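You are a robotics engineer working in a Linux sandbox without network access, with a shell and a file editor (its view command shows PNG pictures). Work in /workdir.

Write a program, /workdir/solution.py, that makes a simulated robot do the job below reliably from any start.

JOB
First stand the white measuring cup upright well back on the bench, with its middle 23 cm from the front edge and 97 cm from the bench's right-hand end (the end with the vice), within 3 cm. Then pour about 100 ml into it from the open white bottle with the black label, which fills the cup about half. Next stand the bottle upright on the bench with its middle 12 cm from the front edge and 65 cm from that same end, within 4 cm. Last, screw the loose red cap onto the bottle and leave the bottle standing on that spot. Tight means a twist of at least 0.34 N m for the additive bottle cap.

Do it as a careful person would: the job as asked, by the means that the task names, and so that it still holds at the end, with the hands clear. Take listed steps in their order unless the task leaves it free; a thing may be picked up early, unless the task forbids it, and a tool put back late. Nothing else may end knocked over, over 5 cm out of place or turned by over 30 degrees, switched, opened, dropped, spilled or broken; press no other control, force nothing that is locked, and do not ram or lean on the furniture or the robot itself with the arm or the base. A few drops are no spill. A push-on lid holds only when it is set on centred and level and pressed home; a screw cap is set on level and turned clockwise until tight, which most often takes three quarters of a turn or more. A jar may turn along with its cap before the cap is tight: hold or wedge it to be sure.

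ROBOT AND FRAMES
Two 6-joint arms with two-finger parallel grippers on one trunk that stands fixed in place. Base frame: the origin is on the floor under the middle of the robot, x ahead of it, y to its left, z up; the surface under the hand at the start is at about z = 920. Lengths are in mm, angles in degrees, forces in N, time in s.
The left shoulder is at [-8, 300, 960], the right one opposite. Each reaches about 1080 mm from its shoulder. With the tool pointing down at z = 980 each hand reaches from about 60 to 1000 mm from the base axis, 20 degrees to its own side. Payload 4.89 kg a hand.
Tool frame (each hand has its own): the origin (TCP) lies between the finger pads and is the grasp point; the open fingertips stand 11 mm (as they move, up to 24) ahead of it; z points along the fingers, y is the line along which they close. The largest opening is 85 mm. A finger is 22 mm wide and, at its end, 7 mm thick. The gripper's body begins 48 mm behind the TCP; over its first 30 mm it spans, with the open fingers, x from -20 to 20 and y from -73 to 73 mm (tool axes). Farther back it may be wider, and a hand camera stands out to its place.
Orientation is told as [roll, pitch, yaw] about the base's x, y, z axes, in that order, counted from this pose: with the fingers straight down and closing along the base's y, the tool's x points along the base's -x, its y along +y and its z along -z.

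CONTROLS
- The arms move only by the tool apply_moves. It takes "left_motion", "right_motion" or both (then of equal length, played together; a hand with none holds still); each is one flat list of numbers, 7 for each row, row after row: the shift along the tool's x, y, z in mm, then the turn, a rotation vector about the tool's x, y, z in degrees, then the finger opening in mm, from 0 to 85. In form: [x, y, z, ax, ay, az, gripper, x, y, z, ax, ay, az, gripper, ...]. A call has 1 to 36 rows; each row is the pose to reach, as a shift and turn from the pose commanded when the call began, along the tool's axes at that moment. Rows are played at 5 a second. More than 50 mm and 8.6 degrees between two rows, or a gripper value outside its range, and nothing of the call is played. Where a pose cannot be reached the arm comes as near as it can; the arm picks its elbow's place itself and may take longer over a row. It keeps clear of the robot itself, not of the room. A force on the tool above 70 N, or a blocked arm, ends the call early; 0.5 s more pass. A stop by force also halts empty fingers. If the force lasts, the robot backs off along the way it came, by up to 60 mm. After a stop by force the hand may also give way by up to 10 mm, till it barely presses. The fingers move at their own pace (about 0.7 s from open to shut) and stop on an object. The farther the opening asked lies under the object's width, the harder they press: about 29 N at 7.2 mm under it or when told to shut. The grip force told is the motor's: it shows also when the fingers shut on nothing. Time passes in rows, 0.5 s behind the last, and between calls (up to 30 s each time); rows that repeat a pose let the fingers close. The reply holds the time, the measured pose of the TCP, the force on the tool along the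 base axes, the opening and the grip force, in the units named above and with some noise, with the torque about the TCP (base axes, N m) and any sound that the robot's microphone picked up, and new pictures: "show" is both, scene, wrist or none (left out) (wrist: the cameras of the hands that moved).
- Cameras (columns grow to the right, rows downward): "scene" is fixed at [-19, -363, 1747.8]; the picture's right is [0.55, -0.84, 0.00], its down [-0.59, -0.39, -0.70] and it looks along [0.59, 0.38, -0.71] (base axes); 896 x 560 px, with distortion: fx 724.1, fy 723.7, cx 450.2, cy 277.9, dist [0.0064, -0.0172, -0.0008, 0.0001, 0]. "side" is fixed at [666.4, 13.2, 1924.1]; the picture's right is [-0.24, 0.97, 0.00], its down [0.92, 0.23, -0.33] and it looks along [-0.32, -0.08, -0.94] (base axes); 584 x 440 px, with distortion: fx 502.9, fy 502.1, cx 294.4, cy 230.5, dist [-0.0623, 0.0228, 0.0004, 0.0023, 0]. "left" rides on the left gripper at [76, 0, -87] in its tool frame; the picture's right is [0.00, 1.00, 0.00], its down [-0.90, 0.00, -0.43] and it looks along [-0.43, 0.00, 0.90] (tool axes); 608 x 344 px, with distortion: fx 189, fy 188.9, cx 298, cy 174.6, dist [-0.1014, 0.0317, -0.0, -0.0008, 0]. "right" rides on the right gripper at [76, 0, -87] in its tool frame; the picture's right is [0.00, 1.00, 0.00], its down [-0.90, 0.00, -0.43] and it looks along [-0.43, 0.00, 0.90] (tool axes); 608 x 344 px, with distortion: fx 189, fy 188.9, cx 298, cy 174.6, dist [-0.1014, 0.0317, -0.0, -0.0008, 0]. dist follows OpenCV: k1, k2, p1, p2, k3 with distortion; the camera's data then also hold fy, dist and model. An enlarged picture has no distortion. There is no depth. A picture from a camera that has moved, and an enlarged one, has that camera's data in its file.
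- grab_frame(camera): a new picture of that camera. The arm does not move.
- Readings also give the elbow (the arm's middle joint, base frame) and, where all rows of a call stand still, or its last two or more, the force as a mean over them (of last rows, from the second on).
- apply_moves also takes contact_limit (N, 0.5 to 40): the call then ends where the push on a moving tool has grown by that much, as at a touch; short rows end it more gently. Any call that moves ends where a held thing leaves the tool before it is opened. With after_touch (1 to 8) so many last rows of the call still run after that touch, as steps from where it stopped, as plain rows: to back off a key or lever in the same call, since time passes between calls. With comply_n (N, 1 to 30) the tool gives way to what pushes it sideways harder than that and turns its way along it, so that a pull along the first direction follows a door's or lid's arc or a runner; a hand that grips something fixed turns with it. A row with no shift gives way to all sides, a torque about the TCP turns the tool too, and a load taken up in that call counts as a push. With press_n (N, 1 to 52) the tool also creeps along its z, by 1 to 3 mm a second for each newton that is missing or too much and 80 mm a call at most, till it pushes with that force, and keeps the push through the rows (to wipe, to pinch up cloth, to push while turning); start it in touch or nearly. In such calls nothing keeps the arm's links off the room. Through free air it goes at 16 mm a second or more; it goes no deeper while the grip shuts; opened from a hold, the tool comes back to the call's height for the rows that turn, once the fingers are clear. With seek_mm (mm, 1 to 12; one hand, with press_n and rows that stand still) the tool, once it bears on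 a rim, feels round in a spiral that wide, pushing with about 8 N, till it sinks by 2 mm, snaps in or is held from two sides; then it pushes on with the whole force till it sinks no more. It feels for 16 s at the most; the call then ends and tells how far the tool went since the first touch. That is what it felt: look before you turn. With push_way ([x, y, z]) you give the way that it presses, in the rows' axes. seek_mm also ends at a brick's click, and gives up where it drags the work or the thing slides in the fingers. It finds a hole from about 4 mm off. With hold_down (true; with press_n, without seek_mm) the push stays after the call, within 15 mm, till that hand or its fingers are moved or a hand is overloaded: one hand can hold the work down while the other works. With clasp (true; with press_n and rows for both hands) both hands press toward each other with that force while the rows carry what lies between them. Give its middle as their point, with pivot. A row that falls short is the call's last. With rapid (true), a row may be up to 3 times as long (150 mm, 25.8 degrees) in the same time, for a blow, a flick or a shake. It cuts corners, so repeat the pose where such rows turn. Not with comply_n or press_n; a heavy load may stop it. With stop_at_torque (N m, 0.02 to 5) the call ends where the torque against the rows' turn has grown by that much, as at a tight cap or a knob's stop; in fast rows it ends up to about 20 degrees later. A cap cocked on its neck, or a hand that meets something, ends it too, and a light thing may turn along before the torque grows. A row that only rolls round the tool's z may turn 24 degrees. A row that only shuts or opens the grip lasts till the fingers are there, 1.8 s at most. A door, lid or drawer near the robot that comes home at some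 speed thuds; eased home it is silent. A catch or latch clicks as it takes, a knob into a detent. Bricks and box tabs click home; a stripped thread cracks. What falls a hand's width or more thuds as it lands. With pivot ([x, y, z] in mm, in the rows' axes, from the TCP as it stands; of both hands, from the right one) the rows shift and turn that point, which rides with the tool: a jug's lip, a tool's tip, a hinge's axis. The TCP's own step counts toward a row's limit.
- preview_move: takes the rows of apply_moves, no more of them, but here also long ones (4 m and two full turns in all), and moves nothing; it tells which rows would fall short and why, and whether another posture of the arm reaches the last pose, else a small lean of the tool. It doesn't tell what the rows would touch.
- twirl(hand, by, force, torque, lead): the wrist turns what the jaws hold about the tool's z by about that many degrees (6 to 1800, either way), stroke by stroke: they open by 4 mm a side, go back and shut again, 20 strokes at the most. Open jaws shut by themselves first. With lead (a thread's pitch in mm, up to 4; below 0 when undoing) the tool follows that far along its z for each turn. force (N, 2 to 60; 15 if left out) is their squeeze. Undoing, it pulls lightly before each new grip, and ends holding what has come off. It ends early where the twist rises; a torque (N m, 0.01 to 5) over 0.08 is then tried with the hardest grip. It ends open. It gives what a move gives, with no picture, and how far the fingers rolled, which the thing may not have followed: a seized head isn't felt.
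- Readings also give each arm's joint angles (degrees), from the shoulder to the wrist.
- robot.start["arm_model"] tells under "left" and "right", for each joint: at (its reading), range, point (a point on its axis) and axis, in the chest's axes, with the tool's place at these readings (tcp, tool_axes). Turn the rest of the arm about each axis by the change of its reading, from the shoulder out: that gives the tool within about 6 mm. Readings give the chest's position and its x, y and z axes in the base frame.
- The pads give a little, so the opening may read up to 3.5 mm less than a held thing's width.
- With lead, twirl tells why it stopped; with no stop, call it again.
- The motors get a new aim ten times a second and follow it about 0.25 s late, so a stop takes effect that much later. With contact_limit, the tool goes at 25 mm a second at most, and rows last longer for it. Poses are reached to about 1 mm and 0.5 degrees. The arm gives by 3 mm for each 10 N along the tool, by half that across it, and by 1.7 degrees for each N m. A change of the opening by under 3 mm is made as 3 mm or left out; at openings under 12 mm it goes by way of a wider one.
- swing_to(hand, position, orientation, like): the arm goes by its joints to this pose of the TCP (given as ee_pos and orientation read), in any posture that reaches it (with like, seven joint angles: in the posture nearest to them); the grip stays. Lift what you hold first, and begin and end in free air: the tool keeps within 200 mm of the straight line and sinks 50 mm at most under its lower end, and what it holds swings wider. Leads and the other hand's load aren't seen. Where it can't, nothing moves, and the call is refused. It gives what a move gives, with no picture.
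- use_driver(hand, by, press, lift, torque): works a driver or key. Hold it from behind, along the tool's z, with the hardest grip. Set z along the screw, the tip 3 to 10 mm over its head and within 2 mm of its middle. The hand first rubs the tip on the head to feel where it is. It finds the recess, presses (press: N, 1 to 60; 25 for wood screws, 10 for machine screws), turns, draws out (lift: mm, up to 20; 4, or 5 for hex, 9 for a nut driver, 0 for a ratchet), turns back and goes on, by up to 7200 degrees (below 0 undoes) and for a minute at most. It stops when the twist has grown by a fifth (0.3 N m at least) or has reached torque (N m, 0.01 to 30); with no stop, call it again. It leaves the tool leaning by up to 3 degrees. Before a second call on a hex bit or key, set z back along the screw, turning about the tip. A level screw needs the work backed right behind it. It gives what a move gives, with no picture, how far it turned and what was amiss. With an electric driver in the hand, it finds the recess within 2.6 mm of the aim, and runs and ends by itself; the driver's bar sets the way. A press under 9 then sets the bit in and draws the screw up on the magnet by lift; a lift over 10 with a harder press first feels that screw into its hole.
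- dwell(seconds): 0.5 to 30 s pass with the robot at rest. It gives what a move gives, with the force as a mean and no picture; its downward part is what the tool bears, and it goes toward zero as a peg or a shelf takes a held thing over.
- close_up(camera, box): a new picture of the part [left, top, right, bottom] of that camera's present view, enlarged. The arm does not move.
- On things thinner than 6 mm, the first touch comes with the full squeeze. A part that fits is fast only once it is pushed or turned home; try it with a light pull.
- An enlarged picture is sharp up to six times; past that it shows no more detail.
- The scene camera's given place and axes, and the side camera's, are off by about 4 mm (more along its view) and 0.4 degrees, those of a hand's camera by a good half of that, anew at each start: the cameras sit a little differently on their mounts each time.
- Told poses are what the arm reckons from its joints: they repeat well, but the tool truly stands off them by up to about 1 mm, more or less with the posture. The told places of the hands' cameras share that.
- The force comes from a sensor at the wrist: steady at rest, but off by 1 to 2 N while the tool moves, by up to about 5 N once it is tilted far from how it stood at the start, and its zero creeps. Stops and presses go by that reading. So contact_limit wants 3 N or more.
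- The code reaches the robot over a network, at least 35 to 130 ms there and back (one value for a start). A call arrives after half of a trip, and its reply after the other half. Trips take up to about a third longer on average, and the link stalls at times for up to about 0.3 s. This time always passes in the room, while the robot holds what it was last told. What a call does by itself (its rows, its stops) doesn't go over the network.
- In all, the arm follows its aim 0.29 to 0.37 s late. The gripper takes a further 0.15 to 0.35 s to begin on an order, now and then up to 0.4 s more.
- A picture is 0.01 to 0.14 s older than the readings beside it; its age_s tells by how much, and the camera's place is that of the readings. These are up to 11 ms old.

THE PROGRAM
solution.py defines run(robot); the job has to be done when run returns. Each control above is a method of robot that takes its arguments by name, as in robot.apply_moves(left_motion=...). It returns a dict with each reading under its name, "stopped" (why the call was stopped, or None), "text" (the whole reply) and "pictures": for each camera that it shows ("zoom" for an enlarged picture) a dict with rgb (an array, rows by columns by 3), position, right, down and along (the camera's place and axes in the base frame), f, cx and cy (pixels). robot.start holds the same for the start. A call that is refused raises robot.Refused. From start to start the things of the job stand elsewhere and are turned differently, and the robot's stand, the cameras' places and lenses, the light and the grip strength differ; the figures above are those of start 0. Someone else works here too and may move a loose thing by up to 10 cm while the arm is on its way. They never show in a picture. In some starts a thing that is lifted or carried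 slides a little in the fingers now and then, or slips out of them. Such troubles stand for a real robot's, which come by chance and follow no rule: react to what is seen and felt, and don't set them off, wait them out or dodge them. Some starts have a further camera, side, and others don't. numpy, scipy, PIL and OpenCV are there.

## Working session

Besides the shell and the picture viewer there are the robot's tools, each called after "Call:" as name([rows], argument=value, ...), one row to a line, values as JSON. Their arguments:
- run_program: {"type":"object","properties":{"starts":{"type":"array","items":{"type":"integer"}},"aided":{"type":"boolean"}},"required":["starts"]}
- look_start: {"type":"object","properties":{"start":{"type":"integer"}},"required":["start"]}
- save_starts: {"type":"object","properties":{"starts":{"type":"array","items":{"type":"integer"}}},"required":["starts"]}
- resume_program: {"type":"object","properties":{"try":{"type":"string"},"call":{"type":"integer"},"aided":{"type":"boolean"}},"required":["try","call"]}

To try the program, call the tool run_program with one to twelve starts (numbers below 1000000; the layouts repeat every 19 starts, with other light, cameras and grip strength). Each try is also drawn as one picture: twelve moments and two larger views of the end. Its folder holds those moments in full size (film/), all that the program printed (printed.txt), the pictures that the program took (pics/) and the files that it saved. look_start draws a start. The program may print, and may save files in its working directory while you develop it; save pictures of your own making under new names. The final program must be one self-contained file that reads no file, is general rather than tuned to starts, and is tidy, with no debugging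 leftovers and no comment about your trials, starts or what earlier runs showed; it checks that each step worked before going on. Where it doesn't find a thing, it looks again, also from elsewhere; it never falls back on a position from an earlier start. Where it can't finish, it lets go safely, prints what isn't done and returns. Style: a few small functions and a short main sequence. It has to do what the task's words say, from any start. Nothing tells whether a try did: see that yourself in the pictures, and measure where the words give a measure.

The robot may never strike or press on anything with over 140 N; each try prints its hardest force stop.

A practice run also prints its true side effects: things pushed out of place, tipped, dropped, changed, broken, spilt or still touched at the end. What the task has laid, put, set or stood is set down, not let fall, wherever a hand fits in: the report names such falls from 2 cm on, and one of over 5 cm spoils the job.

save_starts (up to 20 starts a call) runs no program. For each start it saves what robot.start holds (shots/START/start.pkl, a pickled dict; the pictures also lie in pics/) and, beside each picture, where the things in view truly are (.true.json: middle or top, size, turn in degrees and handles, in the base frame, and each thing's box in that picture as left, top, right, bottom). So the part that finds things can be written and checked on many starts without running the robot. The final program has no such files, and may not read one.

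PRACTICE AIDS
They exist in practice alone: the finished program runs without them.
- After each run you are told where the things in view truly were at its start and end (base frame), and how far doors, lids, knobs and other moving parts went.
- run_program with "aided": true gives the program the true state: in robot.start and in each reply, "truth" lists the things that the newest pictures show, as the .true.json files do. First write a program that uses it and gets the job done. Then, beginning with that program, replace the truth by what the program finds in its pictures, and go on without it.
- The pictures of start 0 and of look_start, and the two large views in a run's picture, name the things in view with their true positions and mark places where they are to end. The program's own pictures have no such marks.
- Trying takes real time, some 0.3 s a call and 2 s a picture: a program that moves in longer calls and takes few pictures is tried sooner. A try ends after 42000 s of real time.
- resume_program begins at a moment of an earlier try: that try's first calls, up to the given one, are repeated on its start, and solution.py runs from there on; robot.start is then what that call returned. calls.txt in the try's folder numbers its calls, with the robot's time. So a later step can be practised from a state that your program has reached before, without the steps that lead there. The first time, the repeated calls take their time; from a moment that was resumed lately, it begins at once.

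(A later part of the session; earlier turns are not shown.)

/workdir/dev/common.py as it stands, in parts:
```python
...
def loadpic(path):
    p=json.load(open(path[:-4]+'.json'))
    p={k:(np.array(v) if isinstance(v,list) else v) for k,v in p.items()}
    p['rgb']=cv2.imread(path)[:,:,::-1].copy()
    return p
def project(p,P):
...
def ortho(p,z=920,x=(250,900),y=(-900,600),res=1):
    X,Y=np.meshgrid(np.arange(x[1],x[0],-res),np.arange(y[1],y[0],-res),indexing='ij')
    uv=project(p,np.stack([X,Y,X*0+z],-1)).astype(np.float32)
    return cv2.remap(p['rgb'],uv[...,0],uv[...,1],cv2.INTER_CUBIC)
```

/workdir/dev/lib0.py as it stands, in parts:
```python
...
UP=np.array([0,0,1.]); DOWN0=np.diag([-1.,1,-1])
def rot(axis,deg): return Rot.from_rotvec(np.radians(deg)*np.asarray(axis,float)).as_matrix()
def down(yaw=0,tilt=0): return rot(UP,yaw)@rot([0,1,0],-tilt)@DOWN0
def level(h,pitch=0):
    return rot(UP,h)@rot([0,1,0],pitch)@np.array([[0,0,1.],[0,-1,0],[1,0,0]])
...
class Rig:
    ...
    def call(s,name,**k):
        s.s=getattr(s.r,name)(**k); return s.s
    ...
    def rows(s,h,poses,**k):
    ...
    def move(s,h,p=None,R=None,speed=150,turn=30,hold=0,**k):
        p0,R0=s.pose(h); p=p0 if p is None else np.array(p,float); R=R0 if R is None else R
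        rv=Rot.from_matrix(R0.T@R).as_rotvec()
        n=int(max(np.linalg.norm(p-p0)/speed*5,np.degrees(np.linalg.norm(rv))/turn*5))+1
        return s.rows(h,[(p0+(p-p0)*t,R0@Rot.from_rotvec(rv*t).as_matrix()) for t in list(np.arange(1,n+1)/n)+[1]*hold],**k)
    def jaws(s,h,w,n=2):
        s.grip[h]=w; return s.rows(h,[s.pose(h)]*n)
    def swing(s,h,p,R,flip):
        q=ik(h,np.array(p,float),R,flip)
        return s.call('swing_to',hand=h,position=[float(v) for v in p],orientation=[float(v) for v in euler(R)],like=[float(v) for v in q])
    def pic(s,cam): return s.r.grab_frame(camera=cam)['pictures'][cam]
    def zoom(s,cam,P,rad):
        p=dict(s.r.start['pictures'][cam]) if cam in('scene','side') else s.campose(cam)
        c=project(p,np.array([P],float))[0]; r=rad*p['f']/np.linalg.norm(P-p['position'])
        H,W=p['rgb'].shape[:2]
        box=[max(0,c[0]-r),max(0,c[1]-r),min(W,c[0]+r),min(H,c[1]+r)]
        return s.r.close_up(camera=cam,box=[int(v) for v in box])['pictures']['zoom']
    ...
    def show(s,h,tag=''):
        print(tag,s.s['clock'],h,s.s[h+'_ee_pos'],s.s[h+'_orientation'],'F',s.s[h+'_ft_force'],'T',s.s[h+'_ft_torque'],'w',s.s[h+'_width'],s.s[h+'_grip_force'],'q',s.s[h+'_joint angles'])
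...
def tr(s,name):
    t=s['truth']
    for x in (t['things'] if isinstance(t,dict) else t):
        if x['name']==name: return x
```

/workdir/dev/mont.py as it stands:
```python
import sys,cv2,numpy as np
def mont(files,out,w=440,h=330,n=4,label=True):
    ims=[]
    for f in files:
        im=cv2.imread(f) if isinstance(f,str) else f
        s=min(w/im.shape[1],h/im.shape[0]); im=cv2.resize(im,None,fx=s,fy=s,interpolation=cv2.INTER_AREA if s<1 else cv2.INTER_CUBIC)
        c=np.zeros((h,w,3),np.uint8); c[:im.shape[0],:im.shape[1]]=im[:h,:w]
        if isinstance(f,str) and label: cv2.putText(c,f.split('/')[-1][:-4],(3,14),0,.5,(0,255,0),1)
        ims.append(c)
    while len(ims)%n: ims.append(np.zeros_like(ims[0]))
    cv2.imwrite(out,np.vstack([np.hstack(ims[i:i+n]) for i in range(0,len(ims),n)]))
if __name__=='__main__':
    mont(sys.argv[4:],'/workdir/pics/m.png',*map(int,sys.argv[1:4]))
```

View /workdir/pics/m.png

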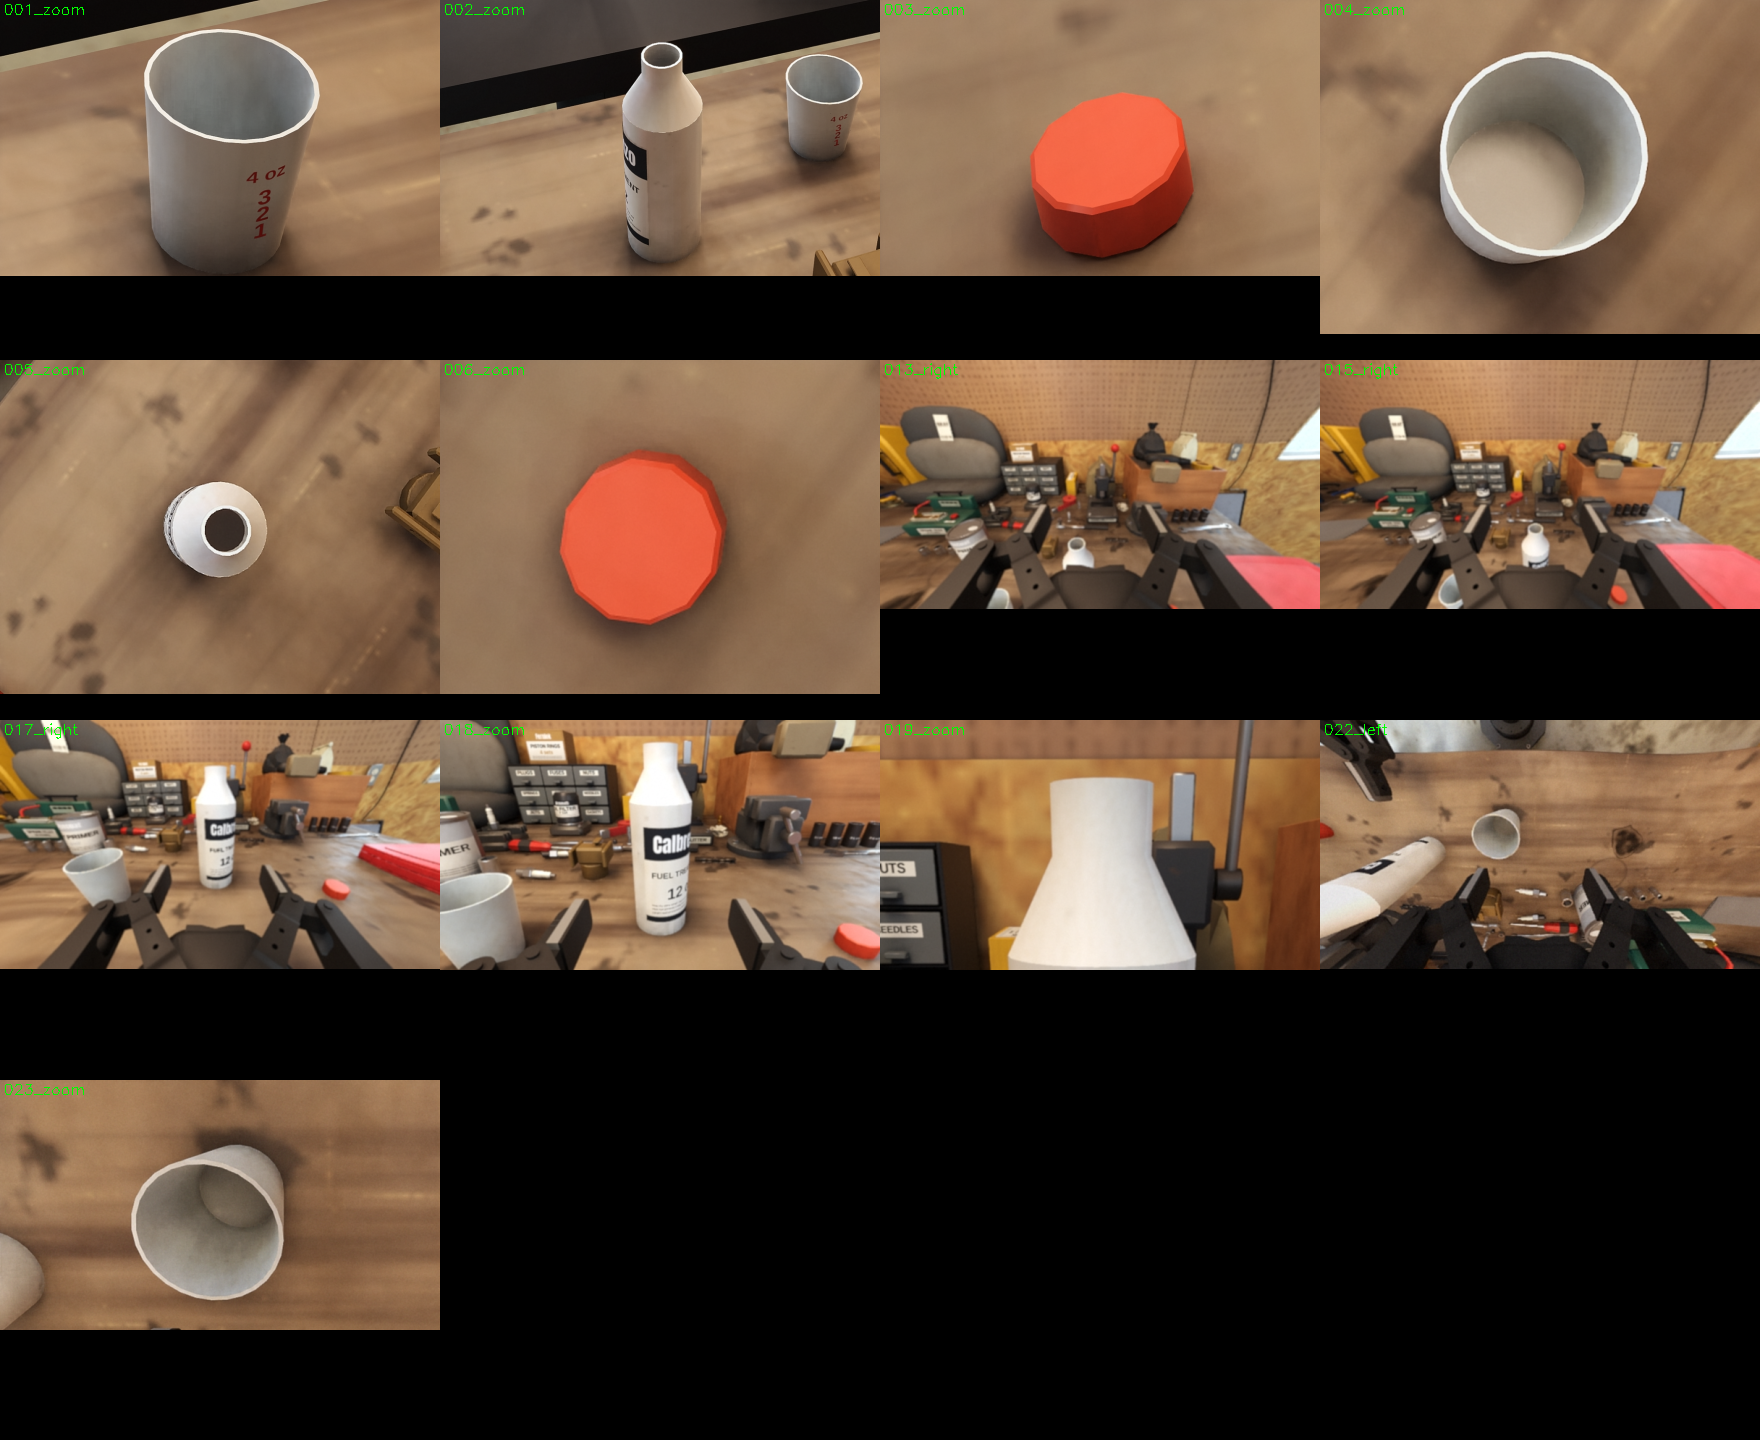

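```bash
cd /workdir/dev; python3 -c "
from common import *
def side(p,c,zs,rs):
    v=c-p['position'][:2]; v/=np.linalg.norm(v); t=np.array([-v[1],v[0]])
    Z,S=np.meshgrid(zs,rs,indexing='ij')
    P=np.stack([c[0]+S*t[0],c[1]+S*t[1],Z],-1)
    uv=project(p,P).astype(np.float32)
    return cv2.remap(p['rgb'],uv[...,0],uv[...,1],cv2.INTER_CUBIC)
out=[]
for f,c in (('019',(569,-84.)),('018',(569,-84.)),('018',(508,94.))):
    p=loadpic(f'../runs/003_start1/pics/{f}_zoom.png')
    im=side(p,np.array(c),np.arange(1130,905,-.25),np.arange(-45,45,.25))
    for z in range(920,1130,10): cv2.line(im,(0,(1130-z)*4),(20,(1130-z)*4),(0,255,0)); cv2.putText(im,str(z-920),(20,(1130-z)*4+4),0,.35,(0,255,0))
    out.append(im)
    if f=='019':
        for z in range(1122,1060,-3):
            row=im[(1130-z)*4].astype(int); w=np.where((row[:,2]>140)&(abs(np.arange(360)-180)<150))[0]
            if len(w): 
                seg=np.split(w,np.where(np.diff(w)>1)[0]+1); w=max(seg,key=len); print(z-920,w[0]/4-45,w[-1]/4-45,(w[-1]-w[0]+1)/8)
cv2.imwrite('../pics/o.png',np.hstack(out)[:,:,::-1])
# cup circles
p=loadpic('../runs/003_start1/pics/004_zoom.png')
out=[]
for z in (1000,923):
    im=ortho(p,z,(508-50,508+50),(94-50,94+50),.2)
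    for r in (25,30,35): 
        for a in np.arange(0,6.28,.2): cv2.circle(im,(int(250+r*5*np.cos(a)),int(250+r*5*np.sin(a))),1,(0,255,0))
    out.append(im)
cv2.imwrite('../pics/o2.png',np.hstack(out)[:,:,::-1])
"
```

```text
199 -28.0 -22.25 3.0
196 -15.75 14.75 15.375
193 -15.75 14.75 15.375
190 -16.0 14.75 15.5
187 -15.75 14.75 15.375
184 -16.0 14.75 15.5
181 -16.0 15.0 15.625
178 -16.0 14.75 15.5
175 -17.25 16.0 16.75
172 -18.75 17.75 18.375
169 -20.25 19.25 19.875
166 -22.0 20.75 21.5
163 -23.5 22.5 23.125
160 -25.25 24.0 24.75
157 -26.75 25.75 26.375
154 -28.25 27.5 28.0
151 -30.0 28.75 29.5
148 -31.5 30.5 31.125
145 -31.75 30.5 31.25
```

View /workdir/pics/o.png

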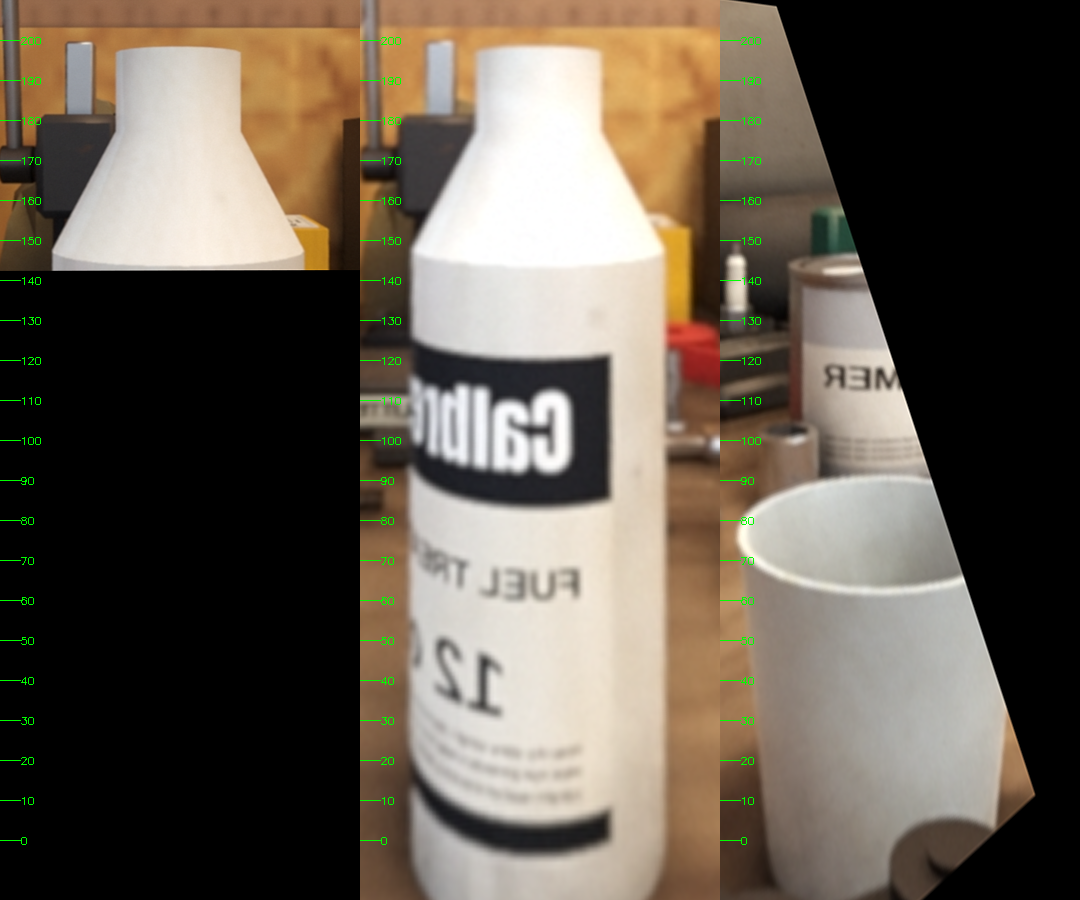

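View /workdir/pics/o2.png

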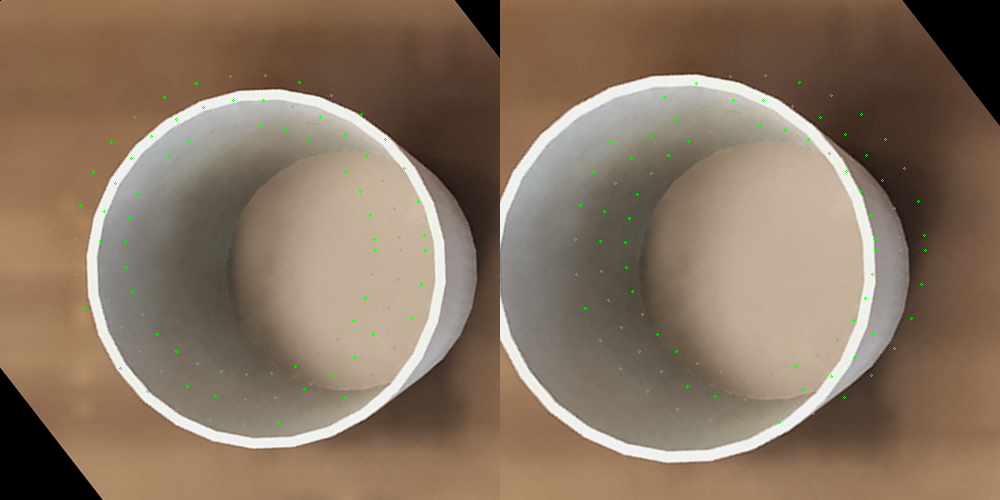

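```bash
cd /workdir; cat > dev/e2.py <<'E'
def pourpose(cup,th,h=0,H=100):
    t=np.radians(th); R=level(h)@rot([0,0,1],-th); side=rot(UP,h)@[0,1,0]
    z=max(200*np.cos(t)+16*np.sin(t)+25, 80+min(100,(22+26*np.cos(t))/max(np.sin(t),.1)))
    lip=np.array([cup[0],cup[1],920+z])+side*np.interp(th,[0,50],[-90,-10])
    return lip-R@[200-H,-16,0],R
def mean(g,h,tag,sec=2):
    g.call('dwell',seconds=sec); print(tag,g.s['clock'],g.s[h+'_mean force'],g.s[h+'_ft_torque'],g.s[h+'_width'],g.s[h+'_grip_force'],g.s[h+'_ee_pos'])
def run(robot):
    g=Rig(robot)
    cup=np.array(tr(g.s,'measuring cup')['centre']); bot=np.array(tr(g.s,'additive bottle')['centre'])
    g.move('left',[cup[0],cup[1],1080],down(0)); g.pic('left')
    g.move('left',[cup[0],cup[1],980],down(0),speed=80); g.show('left'); mean(g,'left','empty')
    for w in (76,72,69,66):
        g.jaws('left',w); g.show('left',w)
    g.pic('left')
    g.move('left',[cup[0],cup[1],1005],speed=50); mean(g,'left','cup'); g.pic('left')
    g.move('left',[610,200,1005],speed=100)
    g.move('left',[610,200,975],contact_limit=4); g.show('left','down')
    g.jaws('left',85); g.move('left',[610,200,1150]); g.pic('left'); print(g.s['truth'])
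    g.move('left',[610+46,320,1100],down(0)); g.zoom('left',np.array([610,200,980]),70)
    g.move('right',[450,-250,1250]); g.swing('right',[450,-200,1250],level(10),True)
    R=level(10); z=R[:,2]
    g.move('right',[*(bot-100*z)[:2],1250],R); g.move('right',[*(bot-100*z)[:2],1020],R); g.pic('right')
    g.move('right',[*bot[:2],1020],R,speed=60); mean(g,'right','empty');mean(g,'right','empty',5); g.pic('right')
    g.jaws('right',0,4); g.show('right')
    g.move('right',[*bot[:2],1045],R,speed=50); mean(g,'right','full');mean(g,'right','full',5); g.pic('right')
    cup=np.array([610,200,960.])
    g.move('right',*pourpose(cup,0,10),speed=80); mean(g,'right','full')
    g.rows('right',[pourpose(cup,t,10) for t in np.arange(2,51,2.)]); g.pic('right')
    for th in range(50,96,2):
        g.rows('right',[pourpose(cup,t,10) for t in (th-1,th)])
        mean(g,'right',th,2); 
        if th>=60 or th==50: g.zoom('left',np.array([610,200,990]),70)
    g.pic('right'); print(g.s['text']); print(g.s['truth'])
    g.rows('right',[pourpose(cup,t,10) for t in np.arange(92,49,-2.)]); mean(g,'right',50,5); g.zoom('left',np.array([610,200,990]),70)
    g.rows('right',[pourpose(cup,t,10) for t in np.arange(48,-1,-2.)]); mean(g,'right',0,5)
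E
cat dev/lib0.py dev/e2.py > solution.py
```

```text
(no output)
```

Call:
run_program(starts=[1], aided=true)

```text
start 1: the program ran to its end; ended at 179 s after 108 calls; force stops 0; side effects: additive bottle is still touched; picture: runs/004_start1/film.png
truly, at the start (base frame, mm): measuring cup middle [508.0, 94.0, 960.0], turned 92.0 degrees; long workbench top [830.0, 450.0, 920.0], turned -180.0 degrees; additive bottle middle [569.0, -84.0, 1020.0], turned -35.0 degrees; additive bottle cap middle [520.0, -300.0, 929.0], turned 180.0 degrees
truly, at the end (base frame, mm): measuring cup middle [609.0, 200.0, 960.0], turned 92.0 degrees; long workbench top [830.0, 450.0, 920.0], turned -180.0 degrees; additive bottle middle [629.0, 95.0, 1045.0], turned -35.0 degrees; carburettor middle [699.0, 37.0, 949.0], turned -85.0 degrees; paint tin middle [700.0, 300.0, 975.0], turned -90.0 degrees; spark plug middle [683.0, 142.0, 930.0], turned -100.0 degrees; socket middle [693.0, 381.0, 937.0], turned -86.0 degrees; socket middle [694.0, 230.0, 938.0], turned -88.0 degrees; piston middle [759.0, 389.0, 946.0], turned -92.0 degrees; socket middle [690.0, 425.0, 937.0], turned -87.0 degrees; sooty spark plug middle [783.0, 142.0, 930.0], turned -85.0 degrees; socket middle [688.0, 472.0, 936.0], turned -90.0 degrees; spark test button middle [810.0, 470.0, 988.0], slid to -0.0 (shut 0.0, open 5.0); fitted spark plug middle [870.0, 340.0, 991.0], turned -176.0 degrees; screwdriver middle [821.0, 176.0, 931.0], turned -93.0 degrees; cylinder head middle [870.0, 340.0, 943.0], turned -176.0 degrees
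truly, parts that move: spark test button slides from 0 (shut) to 5 (open) mm: -0 at the start, -0 to -0 on the way, -0 at the end
 0.1, 959.9]
chest axes: [[1.0, 0.0, 0.0], [0.0, 1.0, 0.0], [0.0, 0.0, 1.0]]
[{'name': 'measuring cup', 'centre': [609.0, 200.0, 960.0], 'size': [72.0, 72.0, 80.0], 'yaw': 92.0, 'tilt': 0, 'foot_top_z': [920.0, 1000.0]}, {'name': 'long workbench', 'top': [830.0, 450.0, 920.0], 'size': [840.0, 2400.0], 'yaw': -180.0}, {'name': 'additive bottle', 'centre': [629.0, 94.0, 1043.0], 'size': [64.0, 64.0, 200.0], 'yaw': 14.0, 'tilt': 94, 'foot_top_z': [991.0, 1095.0]}, {'name': 'carburettor', 'centre': [698.0, 36.0, 949.0], 'size': [62.0, 60.0, 58.0], 'yaw': -78.0, 'tilt': 0, 'foot_top_z': [920.0, 978.0]}, {'name': 'paint tin', 'centre': [700.0, 300.0, 975.0], 'size': [93.0, 93.0, 110.0], 'yaw': -90.0, 'tilt': 0, 'foot_top_z': [920.0, 1030.0]}, {'name': 'spark plug', 'centre': [683.0, 142.0, 930.0], 'size': [77.0, 22.0, 19.0], 'yaw': -100.0, 'tilt': 0, 'foot_top_z': [920.0, 939.0]}, {'name': 'socket', 'centre': [693.0, 381.0, 937.0], 'size': [25.0, 25.0, 35.0], 'yaw': -86.0, 'tilt': 0, 'foot_top_z': [920.0, 955.0]}, {'name': 'socket', 'centre': [694.0, 230.0, 938.0], 'size': [28.0, 28.0, 36.0], 'yaw': -88.0, 'tilt': 0, 'foot_top_z': [920.0, 956.0]}, {'name': 'piston', 'centre': [759.0, 389.0, 946.0], 'size': [61.0, 61.0, 52.0], 'yaw': -92.0, 'tilt': 0, 'foot_top_z': [920.0, 972.0]}, {'name': 'sooty spark plug', 'centre': [783.0, 142.0, 930.0], 'size': [77.0, 22.0, 19.0], 'yaw': -85.0, 'tilt': 0, 'foot_top_z': [920.0, 939.0]}, {'name': 'socket', 'centre': [690.0, 425.0, 937.0], 'size': [20.0, 20.0, 33.0], 'yaw': -87.0, 'tilt': 0, 'foot_top_z': [920.0, 953.0]}, {'name': 'socket', 'centre': [688.0, 472.0, 936.0], 'size': [16.0, 16.0, 32.0], 'yaw': -90.0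, 'tilt': 0, 'foot_top_z': [920.0, 952.0]}, {'name': 'spark test button', 'centre': [810.0, 470.0, 988.0], 'handles': [[810.0, 470.0, 994.0]], 'moves': 'slides', 'axis': [0.0, 0.0, -1.0], 'now': -0.0, 'shut_open': [0.0, 5.0]}, {'name': 'fitted spark plug', 'centre': [870.0, 340.0, 991.0], 'size': [22.0, 19.0, 68.0], 'yaw': -176.0, 'tilt': 0, 'foot_top_z': [957.0, 1025.0]}, {'name': 'screwdriver', 'centre': [821.0, 176.0, 931.0], 'size': [207.0, 28.0, 28.0], 'yaw': -93.0, 'tilt': 3, 'foot_top_z': [913.0, 950.0]}, {'name': 'cylinder head', 'centre': [870.0, 340.0, 943.0], 'size': [110.0, 100.0, 46.0], 'yaw': -176.0, 'tilt': 0, 'foot_top_z': [920.0, 966.0]}]
50 167.7 [-2.22, -0.24, -1.55] [0.09, -0.06, -0.1] 60.0 26.3 [627.3, 104.6, 1033.9]
0 179.1 [-1.88, -1.01, -1.32] [0.05, -0.02, 0.04] 60.0 26.7 [628.5, 95.1, 1044.5]
```

```bash
cd /workdir; cut -c1-200 runs/004_start1/printed.txt | grep -v '^left_\|^chest\|^\[{' ; python3 dev/mont.py 360 204 5 $(ls runs/004_start1/pics/*.png | grep -v 000_)
```

```text
 4.5 left [508.5, 94.1, 979.8] [0.0, 0.1, 0.0] F [0.5, 0.3, -0.1] T [-0.03, 0.08, 0.01] w 85.3 0.2 q [22.0, 10.6, 0.0, 102.8, 113.3, 90.0, 22.0]
empty 7.1 [0.54, 0.29, 0.12] [-0.06, 0.05, 0.02] 85.3 0.1 [508.4, 94.1, 980.0]
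76 8.4 left [508.4, 94.0, 980.0] [0.0, 0.0, 0.0] F [0.4, 0.2, 0.2] T [-0.03, 0.06, 0.02] w 76.3 0.0 q [22.0, 10.6, 0.0, 102.8, 113.4, 90.0, 22.0]
72 10.0 left [508.4, 94.0, 980.0] [0.0, 0.0, 0.0] F [0.4, 0.3, 0.0] T [-0.03, 0.05, 0.02] w 72.5 0.1 q [22.0, 10.6, 0.0, 102.8, 113.4, 90.0, 22.0]
69 11.8 left [508.4, 94.3, 980.6] [0.0, 0.0, 0.0] F [0.4, 0.2, 0.5] T [-0.01, 0.06, 0.01] w 77.1 0.1 q [22.0, 10.6, 0.0, 102.7, 113.3, 90.0, 22.0]
66 13.1 left [508.3, 94.2, 980.5] [0.0, 0.0, 0.0] F [0.0, 0.2, 1.3] T [-0.03, 0.04, 0.0] w 69.9 13.1 q [22.0, 10.6, 0.0, 102.7, 113.3, 90.0, 22.0]
cup 17.1 [0.49, -0.02, -0.79] [0.05, 0.08, -0.01] 69.9 13.1 [507.4, 94.5, 1004.5]
STOP left stopped in row 2 (left hand): the force on the tool changed by as much as was asked; the commanded pose now lies on the row's line, as far along as the tool got
down 21.5 left [609.5, 200.1, 980.0] [0.0, 0.0, 0.0] F [0.4, 0.1, 0.5] T [0.01, 0.03, 0.01] w 70.5 13.1 q [8.7, 15.5, 0.0, 96.6, 112.1, 90.0, 8.8]
empty 42.1 [-1.23, -0.38, -0.11] [0.02, 0.06, -0.04] 85.3 0.0 [568.5, -84.2, 1019.8]
empty 47.6 [-1.25, -0.39, -0.11] [0.03, 0.05, -0.03] 85.3 0.1 [568.5, -84.2, 1019.7]
 49.8 right [568.2, -84.2, 1019.8] [91.3, 89.9, -78.8] F [-1.9, -0.6, -0.1] T [0.04, 0.07, -0.02] w 60.0 27.6 q [27.8, 10.9, 0.0, 120.1, 41.1, -107.9, -0.1]
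full 53.7 [-1.04, -1.14, -3.25] [0.04, -0.01, 0.07] 60.0 27.8 [569.6, -83.8, 1045.2]
full 59.3 [-1.07, -1.12, -3.26] [0.05, -0.06, 0.07] 60.0 27.9 [569.6, -83.8, 1045.2]
full 65.0 [-1.01, -1.0, -2.39] [0.05, 0.03, 0.03] 60.0 28.0 [628.3, 95.9, 1045.4]
50 74.5 [-1.6, -0.51, -2.74] [0.12, 0.04, -0.02] 60.0 27.4 [626.1, 105.4, 1033.5]
52 78.3 [-1.93, -0.39, -2.65] [0.12, 0.05, -0.09] 60.0 27.2 [627.5, 102.6, 1032.0]
54 82.0 [-1.46, 0.03, -2.9] [0.12, 0.0, -0.14] 60.0 27.1 [628.2, 101.3, 1029.4]
56 85.7 [-1.55, -0.42, -2.62] [0.13, 0.02, -0.04] 60.0 27.1 [626.9, 99.9, 1027.6]
58 89.3 [-1.19, -0.52, -2.28] [0.12, 0.09, -0.04] 60.0 27.6 [628.1, 97.8, 1025.1]
60 93.0 [-1.5, -0.03, -2.26] [0.11, 0.08, -0.07] 60.0 27.3 [627.9, 96.9, 1022.5]
62 96.8 [-1.86, -0.08, -2.53] [0.16, 0.0, -0.13] 60.0 28.0 [628.3, 95.9, 1020.3]
64 100.5 [-2.2, -0.56, -2.75] [0.13, 0.03, -0.04] 60.0 27.7 [628.7, 94.3, 1017.4]
66 104.3 [-0.88, -1.36, -2.73] [0.13, 0.04, 0.13] 60.0 27.8 [629.2, 94.1, 1015.6]
68 108.0 [-2.19, 0.15, -1.55] [0.08, 0.02, 0.01] 60.0 28.1 [628.2, 93.1, 1012.0]
70 111.8 [-1.67, -0.2, -3.27] [0.13, -0.03, -0.13] 60.0 27.7 [629.6, 92.0, 1013.6]
72 115.6 [-1.13, -0.21, -3.16] [0.14, -0.03, -0.08] 60.0 27.7 [629.5, 91.9, 1015.6]
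74 119.3 [-1.77, -0.95, -3.04] [0.13, 0.03, 0.04] 60.0 27.5 [628.6, 91.0, 1018.3]
76 123.1 [-1.54, -0.61, -3.14] [0.11, -0.01, -0.04] 60.0 27.2 [629.5, 90.7, 1020.7]
78 126.8 [-2.01, -0.07, -3.09] [0.11, -0.02, -0.13] 60.0 27.2 [629.3, 90.4, 1022.8]
80 130.6 [-1.1, -0.32, -3.75] [0.14, -0.11, -0.08] 60.0 27.3 [628.8, 90.8, 1025.4]
82 134.4 [-1.42, -0.64, -3.12] [0.1, -0.01, -0.03] 60.0 27.3 [629.2, 90.6, 1027.7]
84 138.1 [-2.14, -0.57, -2.33] [0.08, 0.09, -0.06] 60.0 27.3 [629.4, 90.6, 1030.3]
86 141.9 [-1.3, -0.23, -2.93] [0.09, -0.04, -0.08] 60.0 27.7 [629.8, 90.7, 1032.8]
88 145.6 [-0.94, -0.26, -2.67] [0.09, -0.04, -0.09] 60.0 27.4 [628.8, 90.8, 1035.6]
90 149.4 [-1.12, -0.35, -2.21] [0.06, -0.04, -0.03] 60.0 27.2 [629.2, 91.9, 1037.8]
92 153.1 [-1.05, -0.95, -2.05] [0.07, -0.06, -0.05] 60.0 26.8 [629.5, 91.9, 1041.1]
94 156.9 [-1.46, -0.84, -0.83] [0.03, 0.11, 0.03] 60.0 27.1 [628.4, 93.3, 1042.9]
clock: 156.9
right_ee_pos: [628.4, 93.3, 1042.9]
right_orientation: [90.0, -4.2, -80.2]
right_ft_force: [-1.6, -1.1, -0.7]
right_mean force: [-1.46, -0.84, -0.83]
right_ft_torque: [0.03, 0.11, 0.03]
right_width: 60.0
right_grip_force: 27.1
right_joint angles: [41.6, 30.2, 0.0, 87.8, 28.0, -121.8, -94.2]
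right_elbow: [215.2, -273.1, 1326.9]
50 167.7 [-2.22, -0.24, -1.55] [0.09, -0.06, -0.1] 60.0 26.3 [627.3, 104.6, 1033.9]
0 179.1 [-1.88, -1.01, -1.32] [0.05, -0.02, 0.04] 60.0 26.7 [628.5, 95.1, 1044.5]
```

View /workdir/pics/m.png

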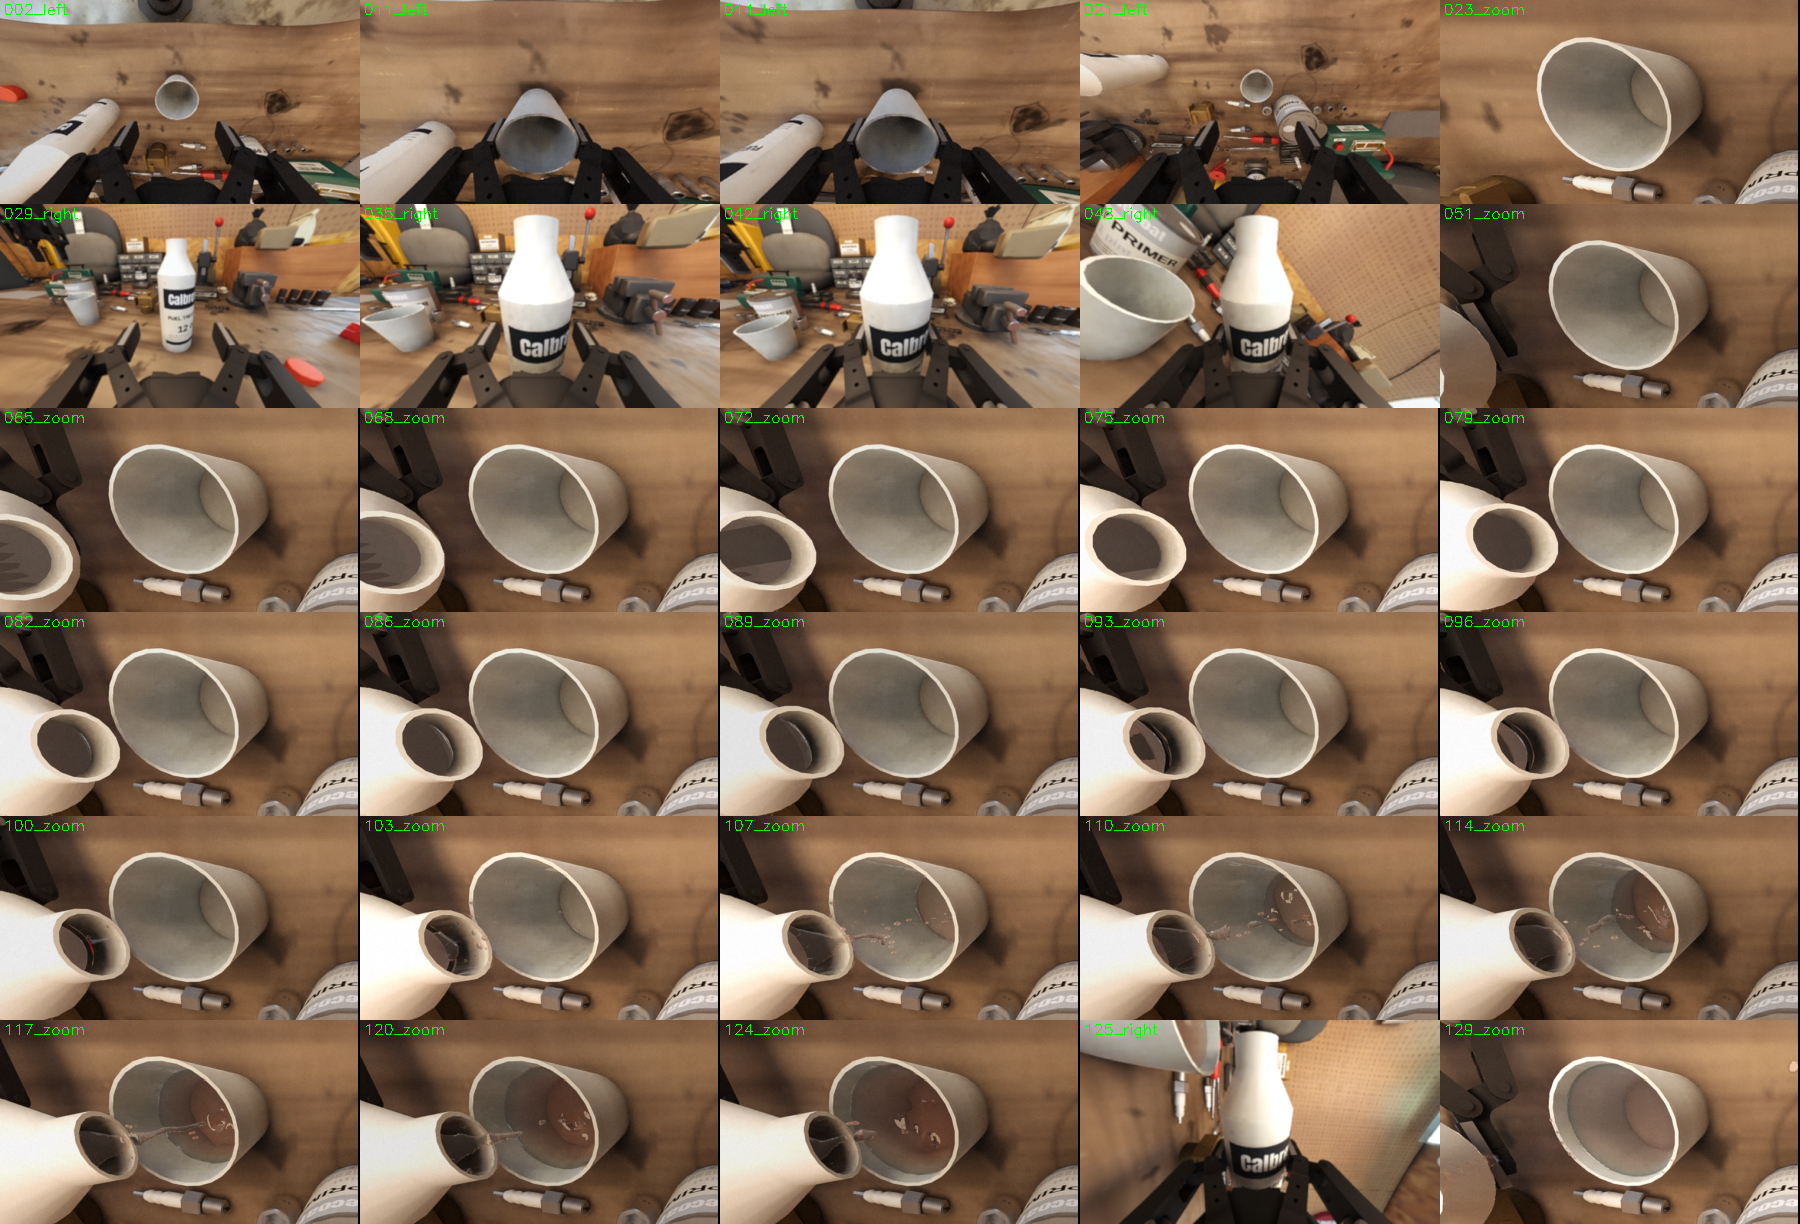

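```bash
cd /workdir; cd runs/004_start1; python3 ../../dev/mont.py 608 344 3 pics/{107,110,114,117,120,129}_zoom.png; ls -la --time-style=full-iso pics/*.png | awk '{print $7,$9}' | cut -c1-8,19- | tr '\n' ' '; ls film
```

```text
00:00:00 pics/000_left.png 00:00:00 pics/000_right.png 00:00:00 pics/000_scene.png 00:00:00 pics/000_side.png 00:00:00 pics/002_left.png 00:00:00 pics/011_left.png 00:00:00 pics/014_left.png 00:00:00 pics/021_left.png 00:00:00 pics/023_zoom.png 00:00:00 pics/029_right.png 00:00:00 pics/035_right.png 00:00:00 pics/042_right.png 00:00:00 pics/048_right.png 00:00:00 pics/051_zoom.png 00:00:00 pics/065_zoom.png 00:00:00 pics/068_zoom.png 00:00:00 pics/072_zoom.png 00:00:00 pics/075_zoom.png 00:00:00 pics/079_zoom.png 00:00:00 pics/082_zoom.png 00:00:00 pics/086_zoom.png 00:00:00 pics/089_zoom.png 00:00:00 pics/093_zoom.png 00:00:00 pics/096_zoom.png 00:00:00 pics/100_zoom.png 00:00:00 pics/103_zoom.png 00:00:00 pics/107_zoom.png 00:00:00 pics/110_zoom.png 00:00:00 pics/114_zoom.png 00:00:00 pics/117_zoom.png 00:00:00 pics/120_zoom.png 00:00:00 pics/124_zoom.png 00:00:00 pics/125_right.png 00:00:00 pics/129_zoom.png 00_0s.png
01_13s.png
02_33s.png
03_48s.png
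04_59s.png
05_71s.png
06_93s.png
07_108s.png
08_123s.png
09_138s.png
10_168s.png
11_179s.png
```

View /workdir/pics/m.png

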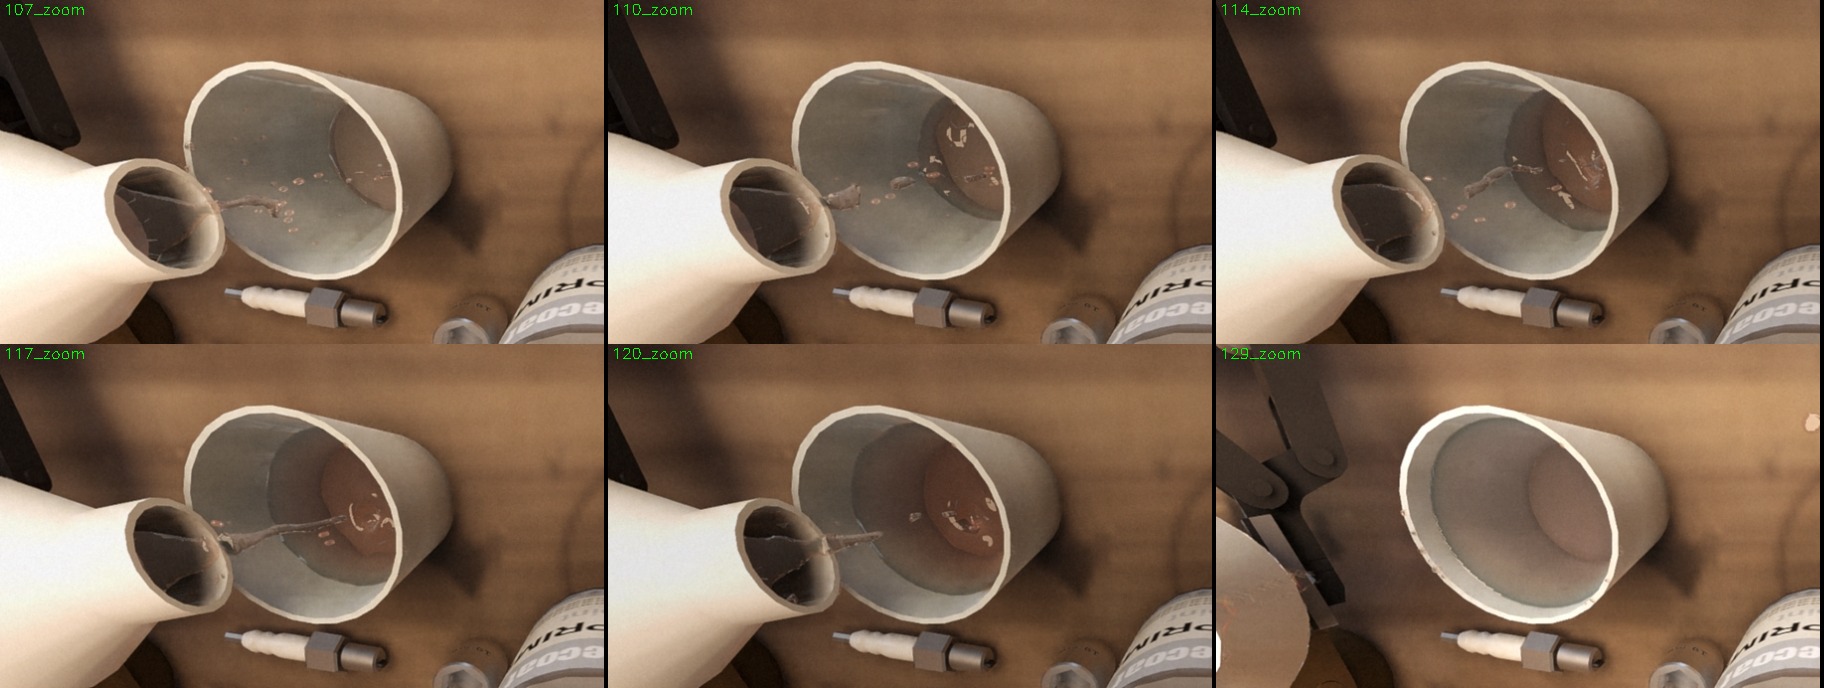

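View /workdir/runs/004_start1/film.png

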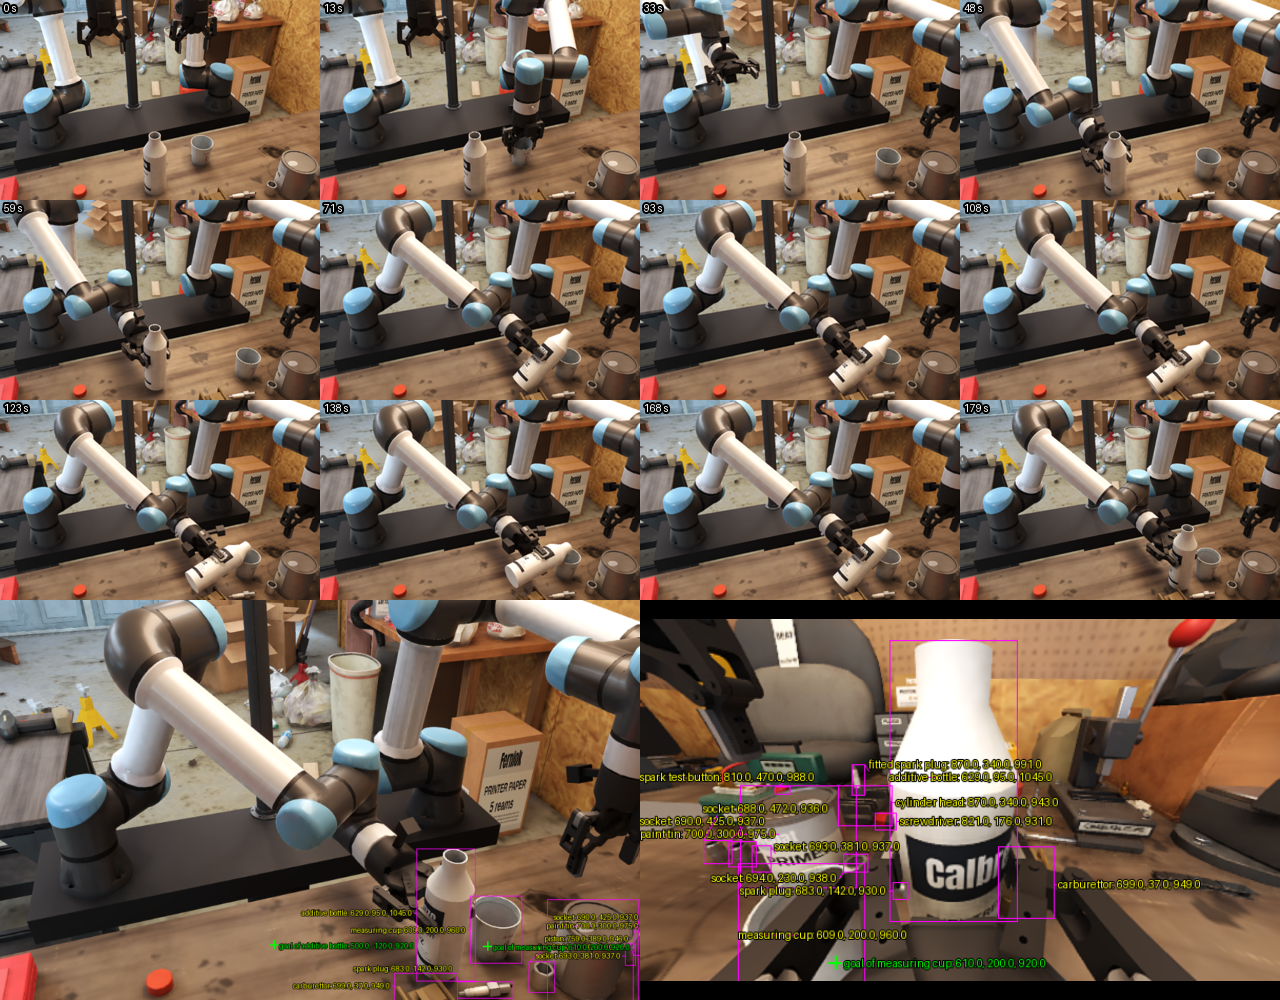

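```bash
cd /workdir/dev; cat > lev0.py <<'E'
from common import *
import glob
from scipy.optimize import minimize
from scipy.ndimage import map_coordinates, gaussian_filter
def samp(im,uv): return map_coordinates(im,[uv[...,1],uv[...,0]],order=1,mode='nearest')
def circ(c,r,z,a): 
    r,z,a=np.broadcast_arrays(r,z,a); return np.stack([c[0]+r*np.cos(a),c[1]+r*np.sin(a),z],-1)
def rim(p,c0):
    im=gaussian_filter(np.log(p['rgb'][...,2]+10.),.7); a=np.arange(0,6.28,.05)
    def sc(c): 
        v=[samp(im,project(p,circ(c,r,c[2],a))) for r in (32.6,34.9,37.2)]
        return -np.mean(np.tanh(4*(v[1]-v[0]))+np.tanh(2*(v[1]-v[2])))
    best=min(([c0[0]+i,c0[1]+j,1000] for i in range(-8,9) for j in range(-8,9)),key=sc)
    r=minimize(sc,best,method='Nelder-Mead',options=dict(initial_simplex=np.array(best)+np.vstack([np.zeros(3),np.eye(3)])))
    return r.x,r.fun
if __name__=='__main__':
  outs=[];outs2=[];ref=None
  for f in sorted(glob.glob('../runs/004_start1/pics/*_zoom.png'))[-12:]:
    p=loadpic(f); c,s=rim(p,(609,200)); print(f[-12:],c,s)
    a0=np.arctan2(*(c[:2]-p['position'][:2])[::-1])
    H,A=np.meshgrid(np.arange(80,0,-.25),a0+np.radians(np.arange(-70,70,.5)),indexing='ij')
    uv=project(p,circ(c,26+8*(H-2)/78,c[2]-80+H,A)).astype(np.float32)
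    u=cv2.remap(p['rgb'],uv[...,0],uv[...,1],cv2.INTER_LINEAR)
    for z in range(0,80,10): cv2.line(u,(0,(80-z)*4),(10,(80-z)*4),(0,255,0))
    outs.append(u)
  cv2.imwrite('../pics/o.png',np.clip(1.4*np.vstack([np.hstack(outs[:6]),np.hstack(outs[6:])])[:,:,::-1],0,255))
E
python3 lev0.py
```

```text
089_zoom.png [608.64 201.05 998.82] -1.6726636849401906
093_zoom.png [608.73 201.06 998.81] -1.6434507991531537
096_zoom.png [ 608.16  200.91 1000.08] -1.6342442162885769
100_zoom.png [ 608.25  201.33 1000.13] -1.6503588911351041
103_zoom.png [ 608.17  201.87 1001.06] -1.6551887494772861
107_zoom.png [608.3  201.43 999.78] -1.6438729153074751
110_zoom.png [608.49 201.28 999.15] -1.653323246989113
114_zoom.png [608.58 201.24 998.95] -1.6158093882039546
117_zoom.png [609.04 200.8  999.07] -1.6074084515254596
120_zoom.png [608.61 201.17 998.89] -1.5975236019804695
124_zoom.png [608.71 201.21 999.25] -1.5726166037565439
129_zoom.png [608.16 201.08 999.7 ] -1.807151628947372[ WARN:0@1.619] global loadsave.cpp:1063 imwrite_ Unsupported depth image for selected encoder is fallbacked to CV_8U.
```

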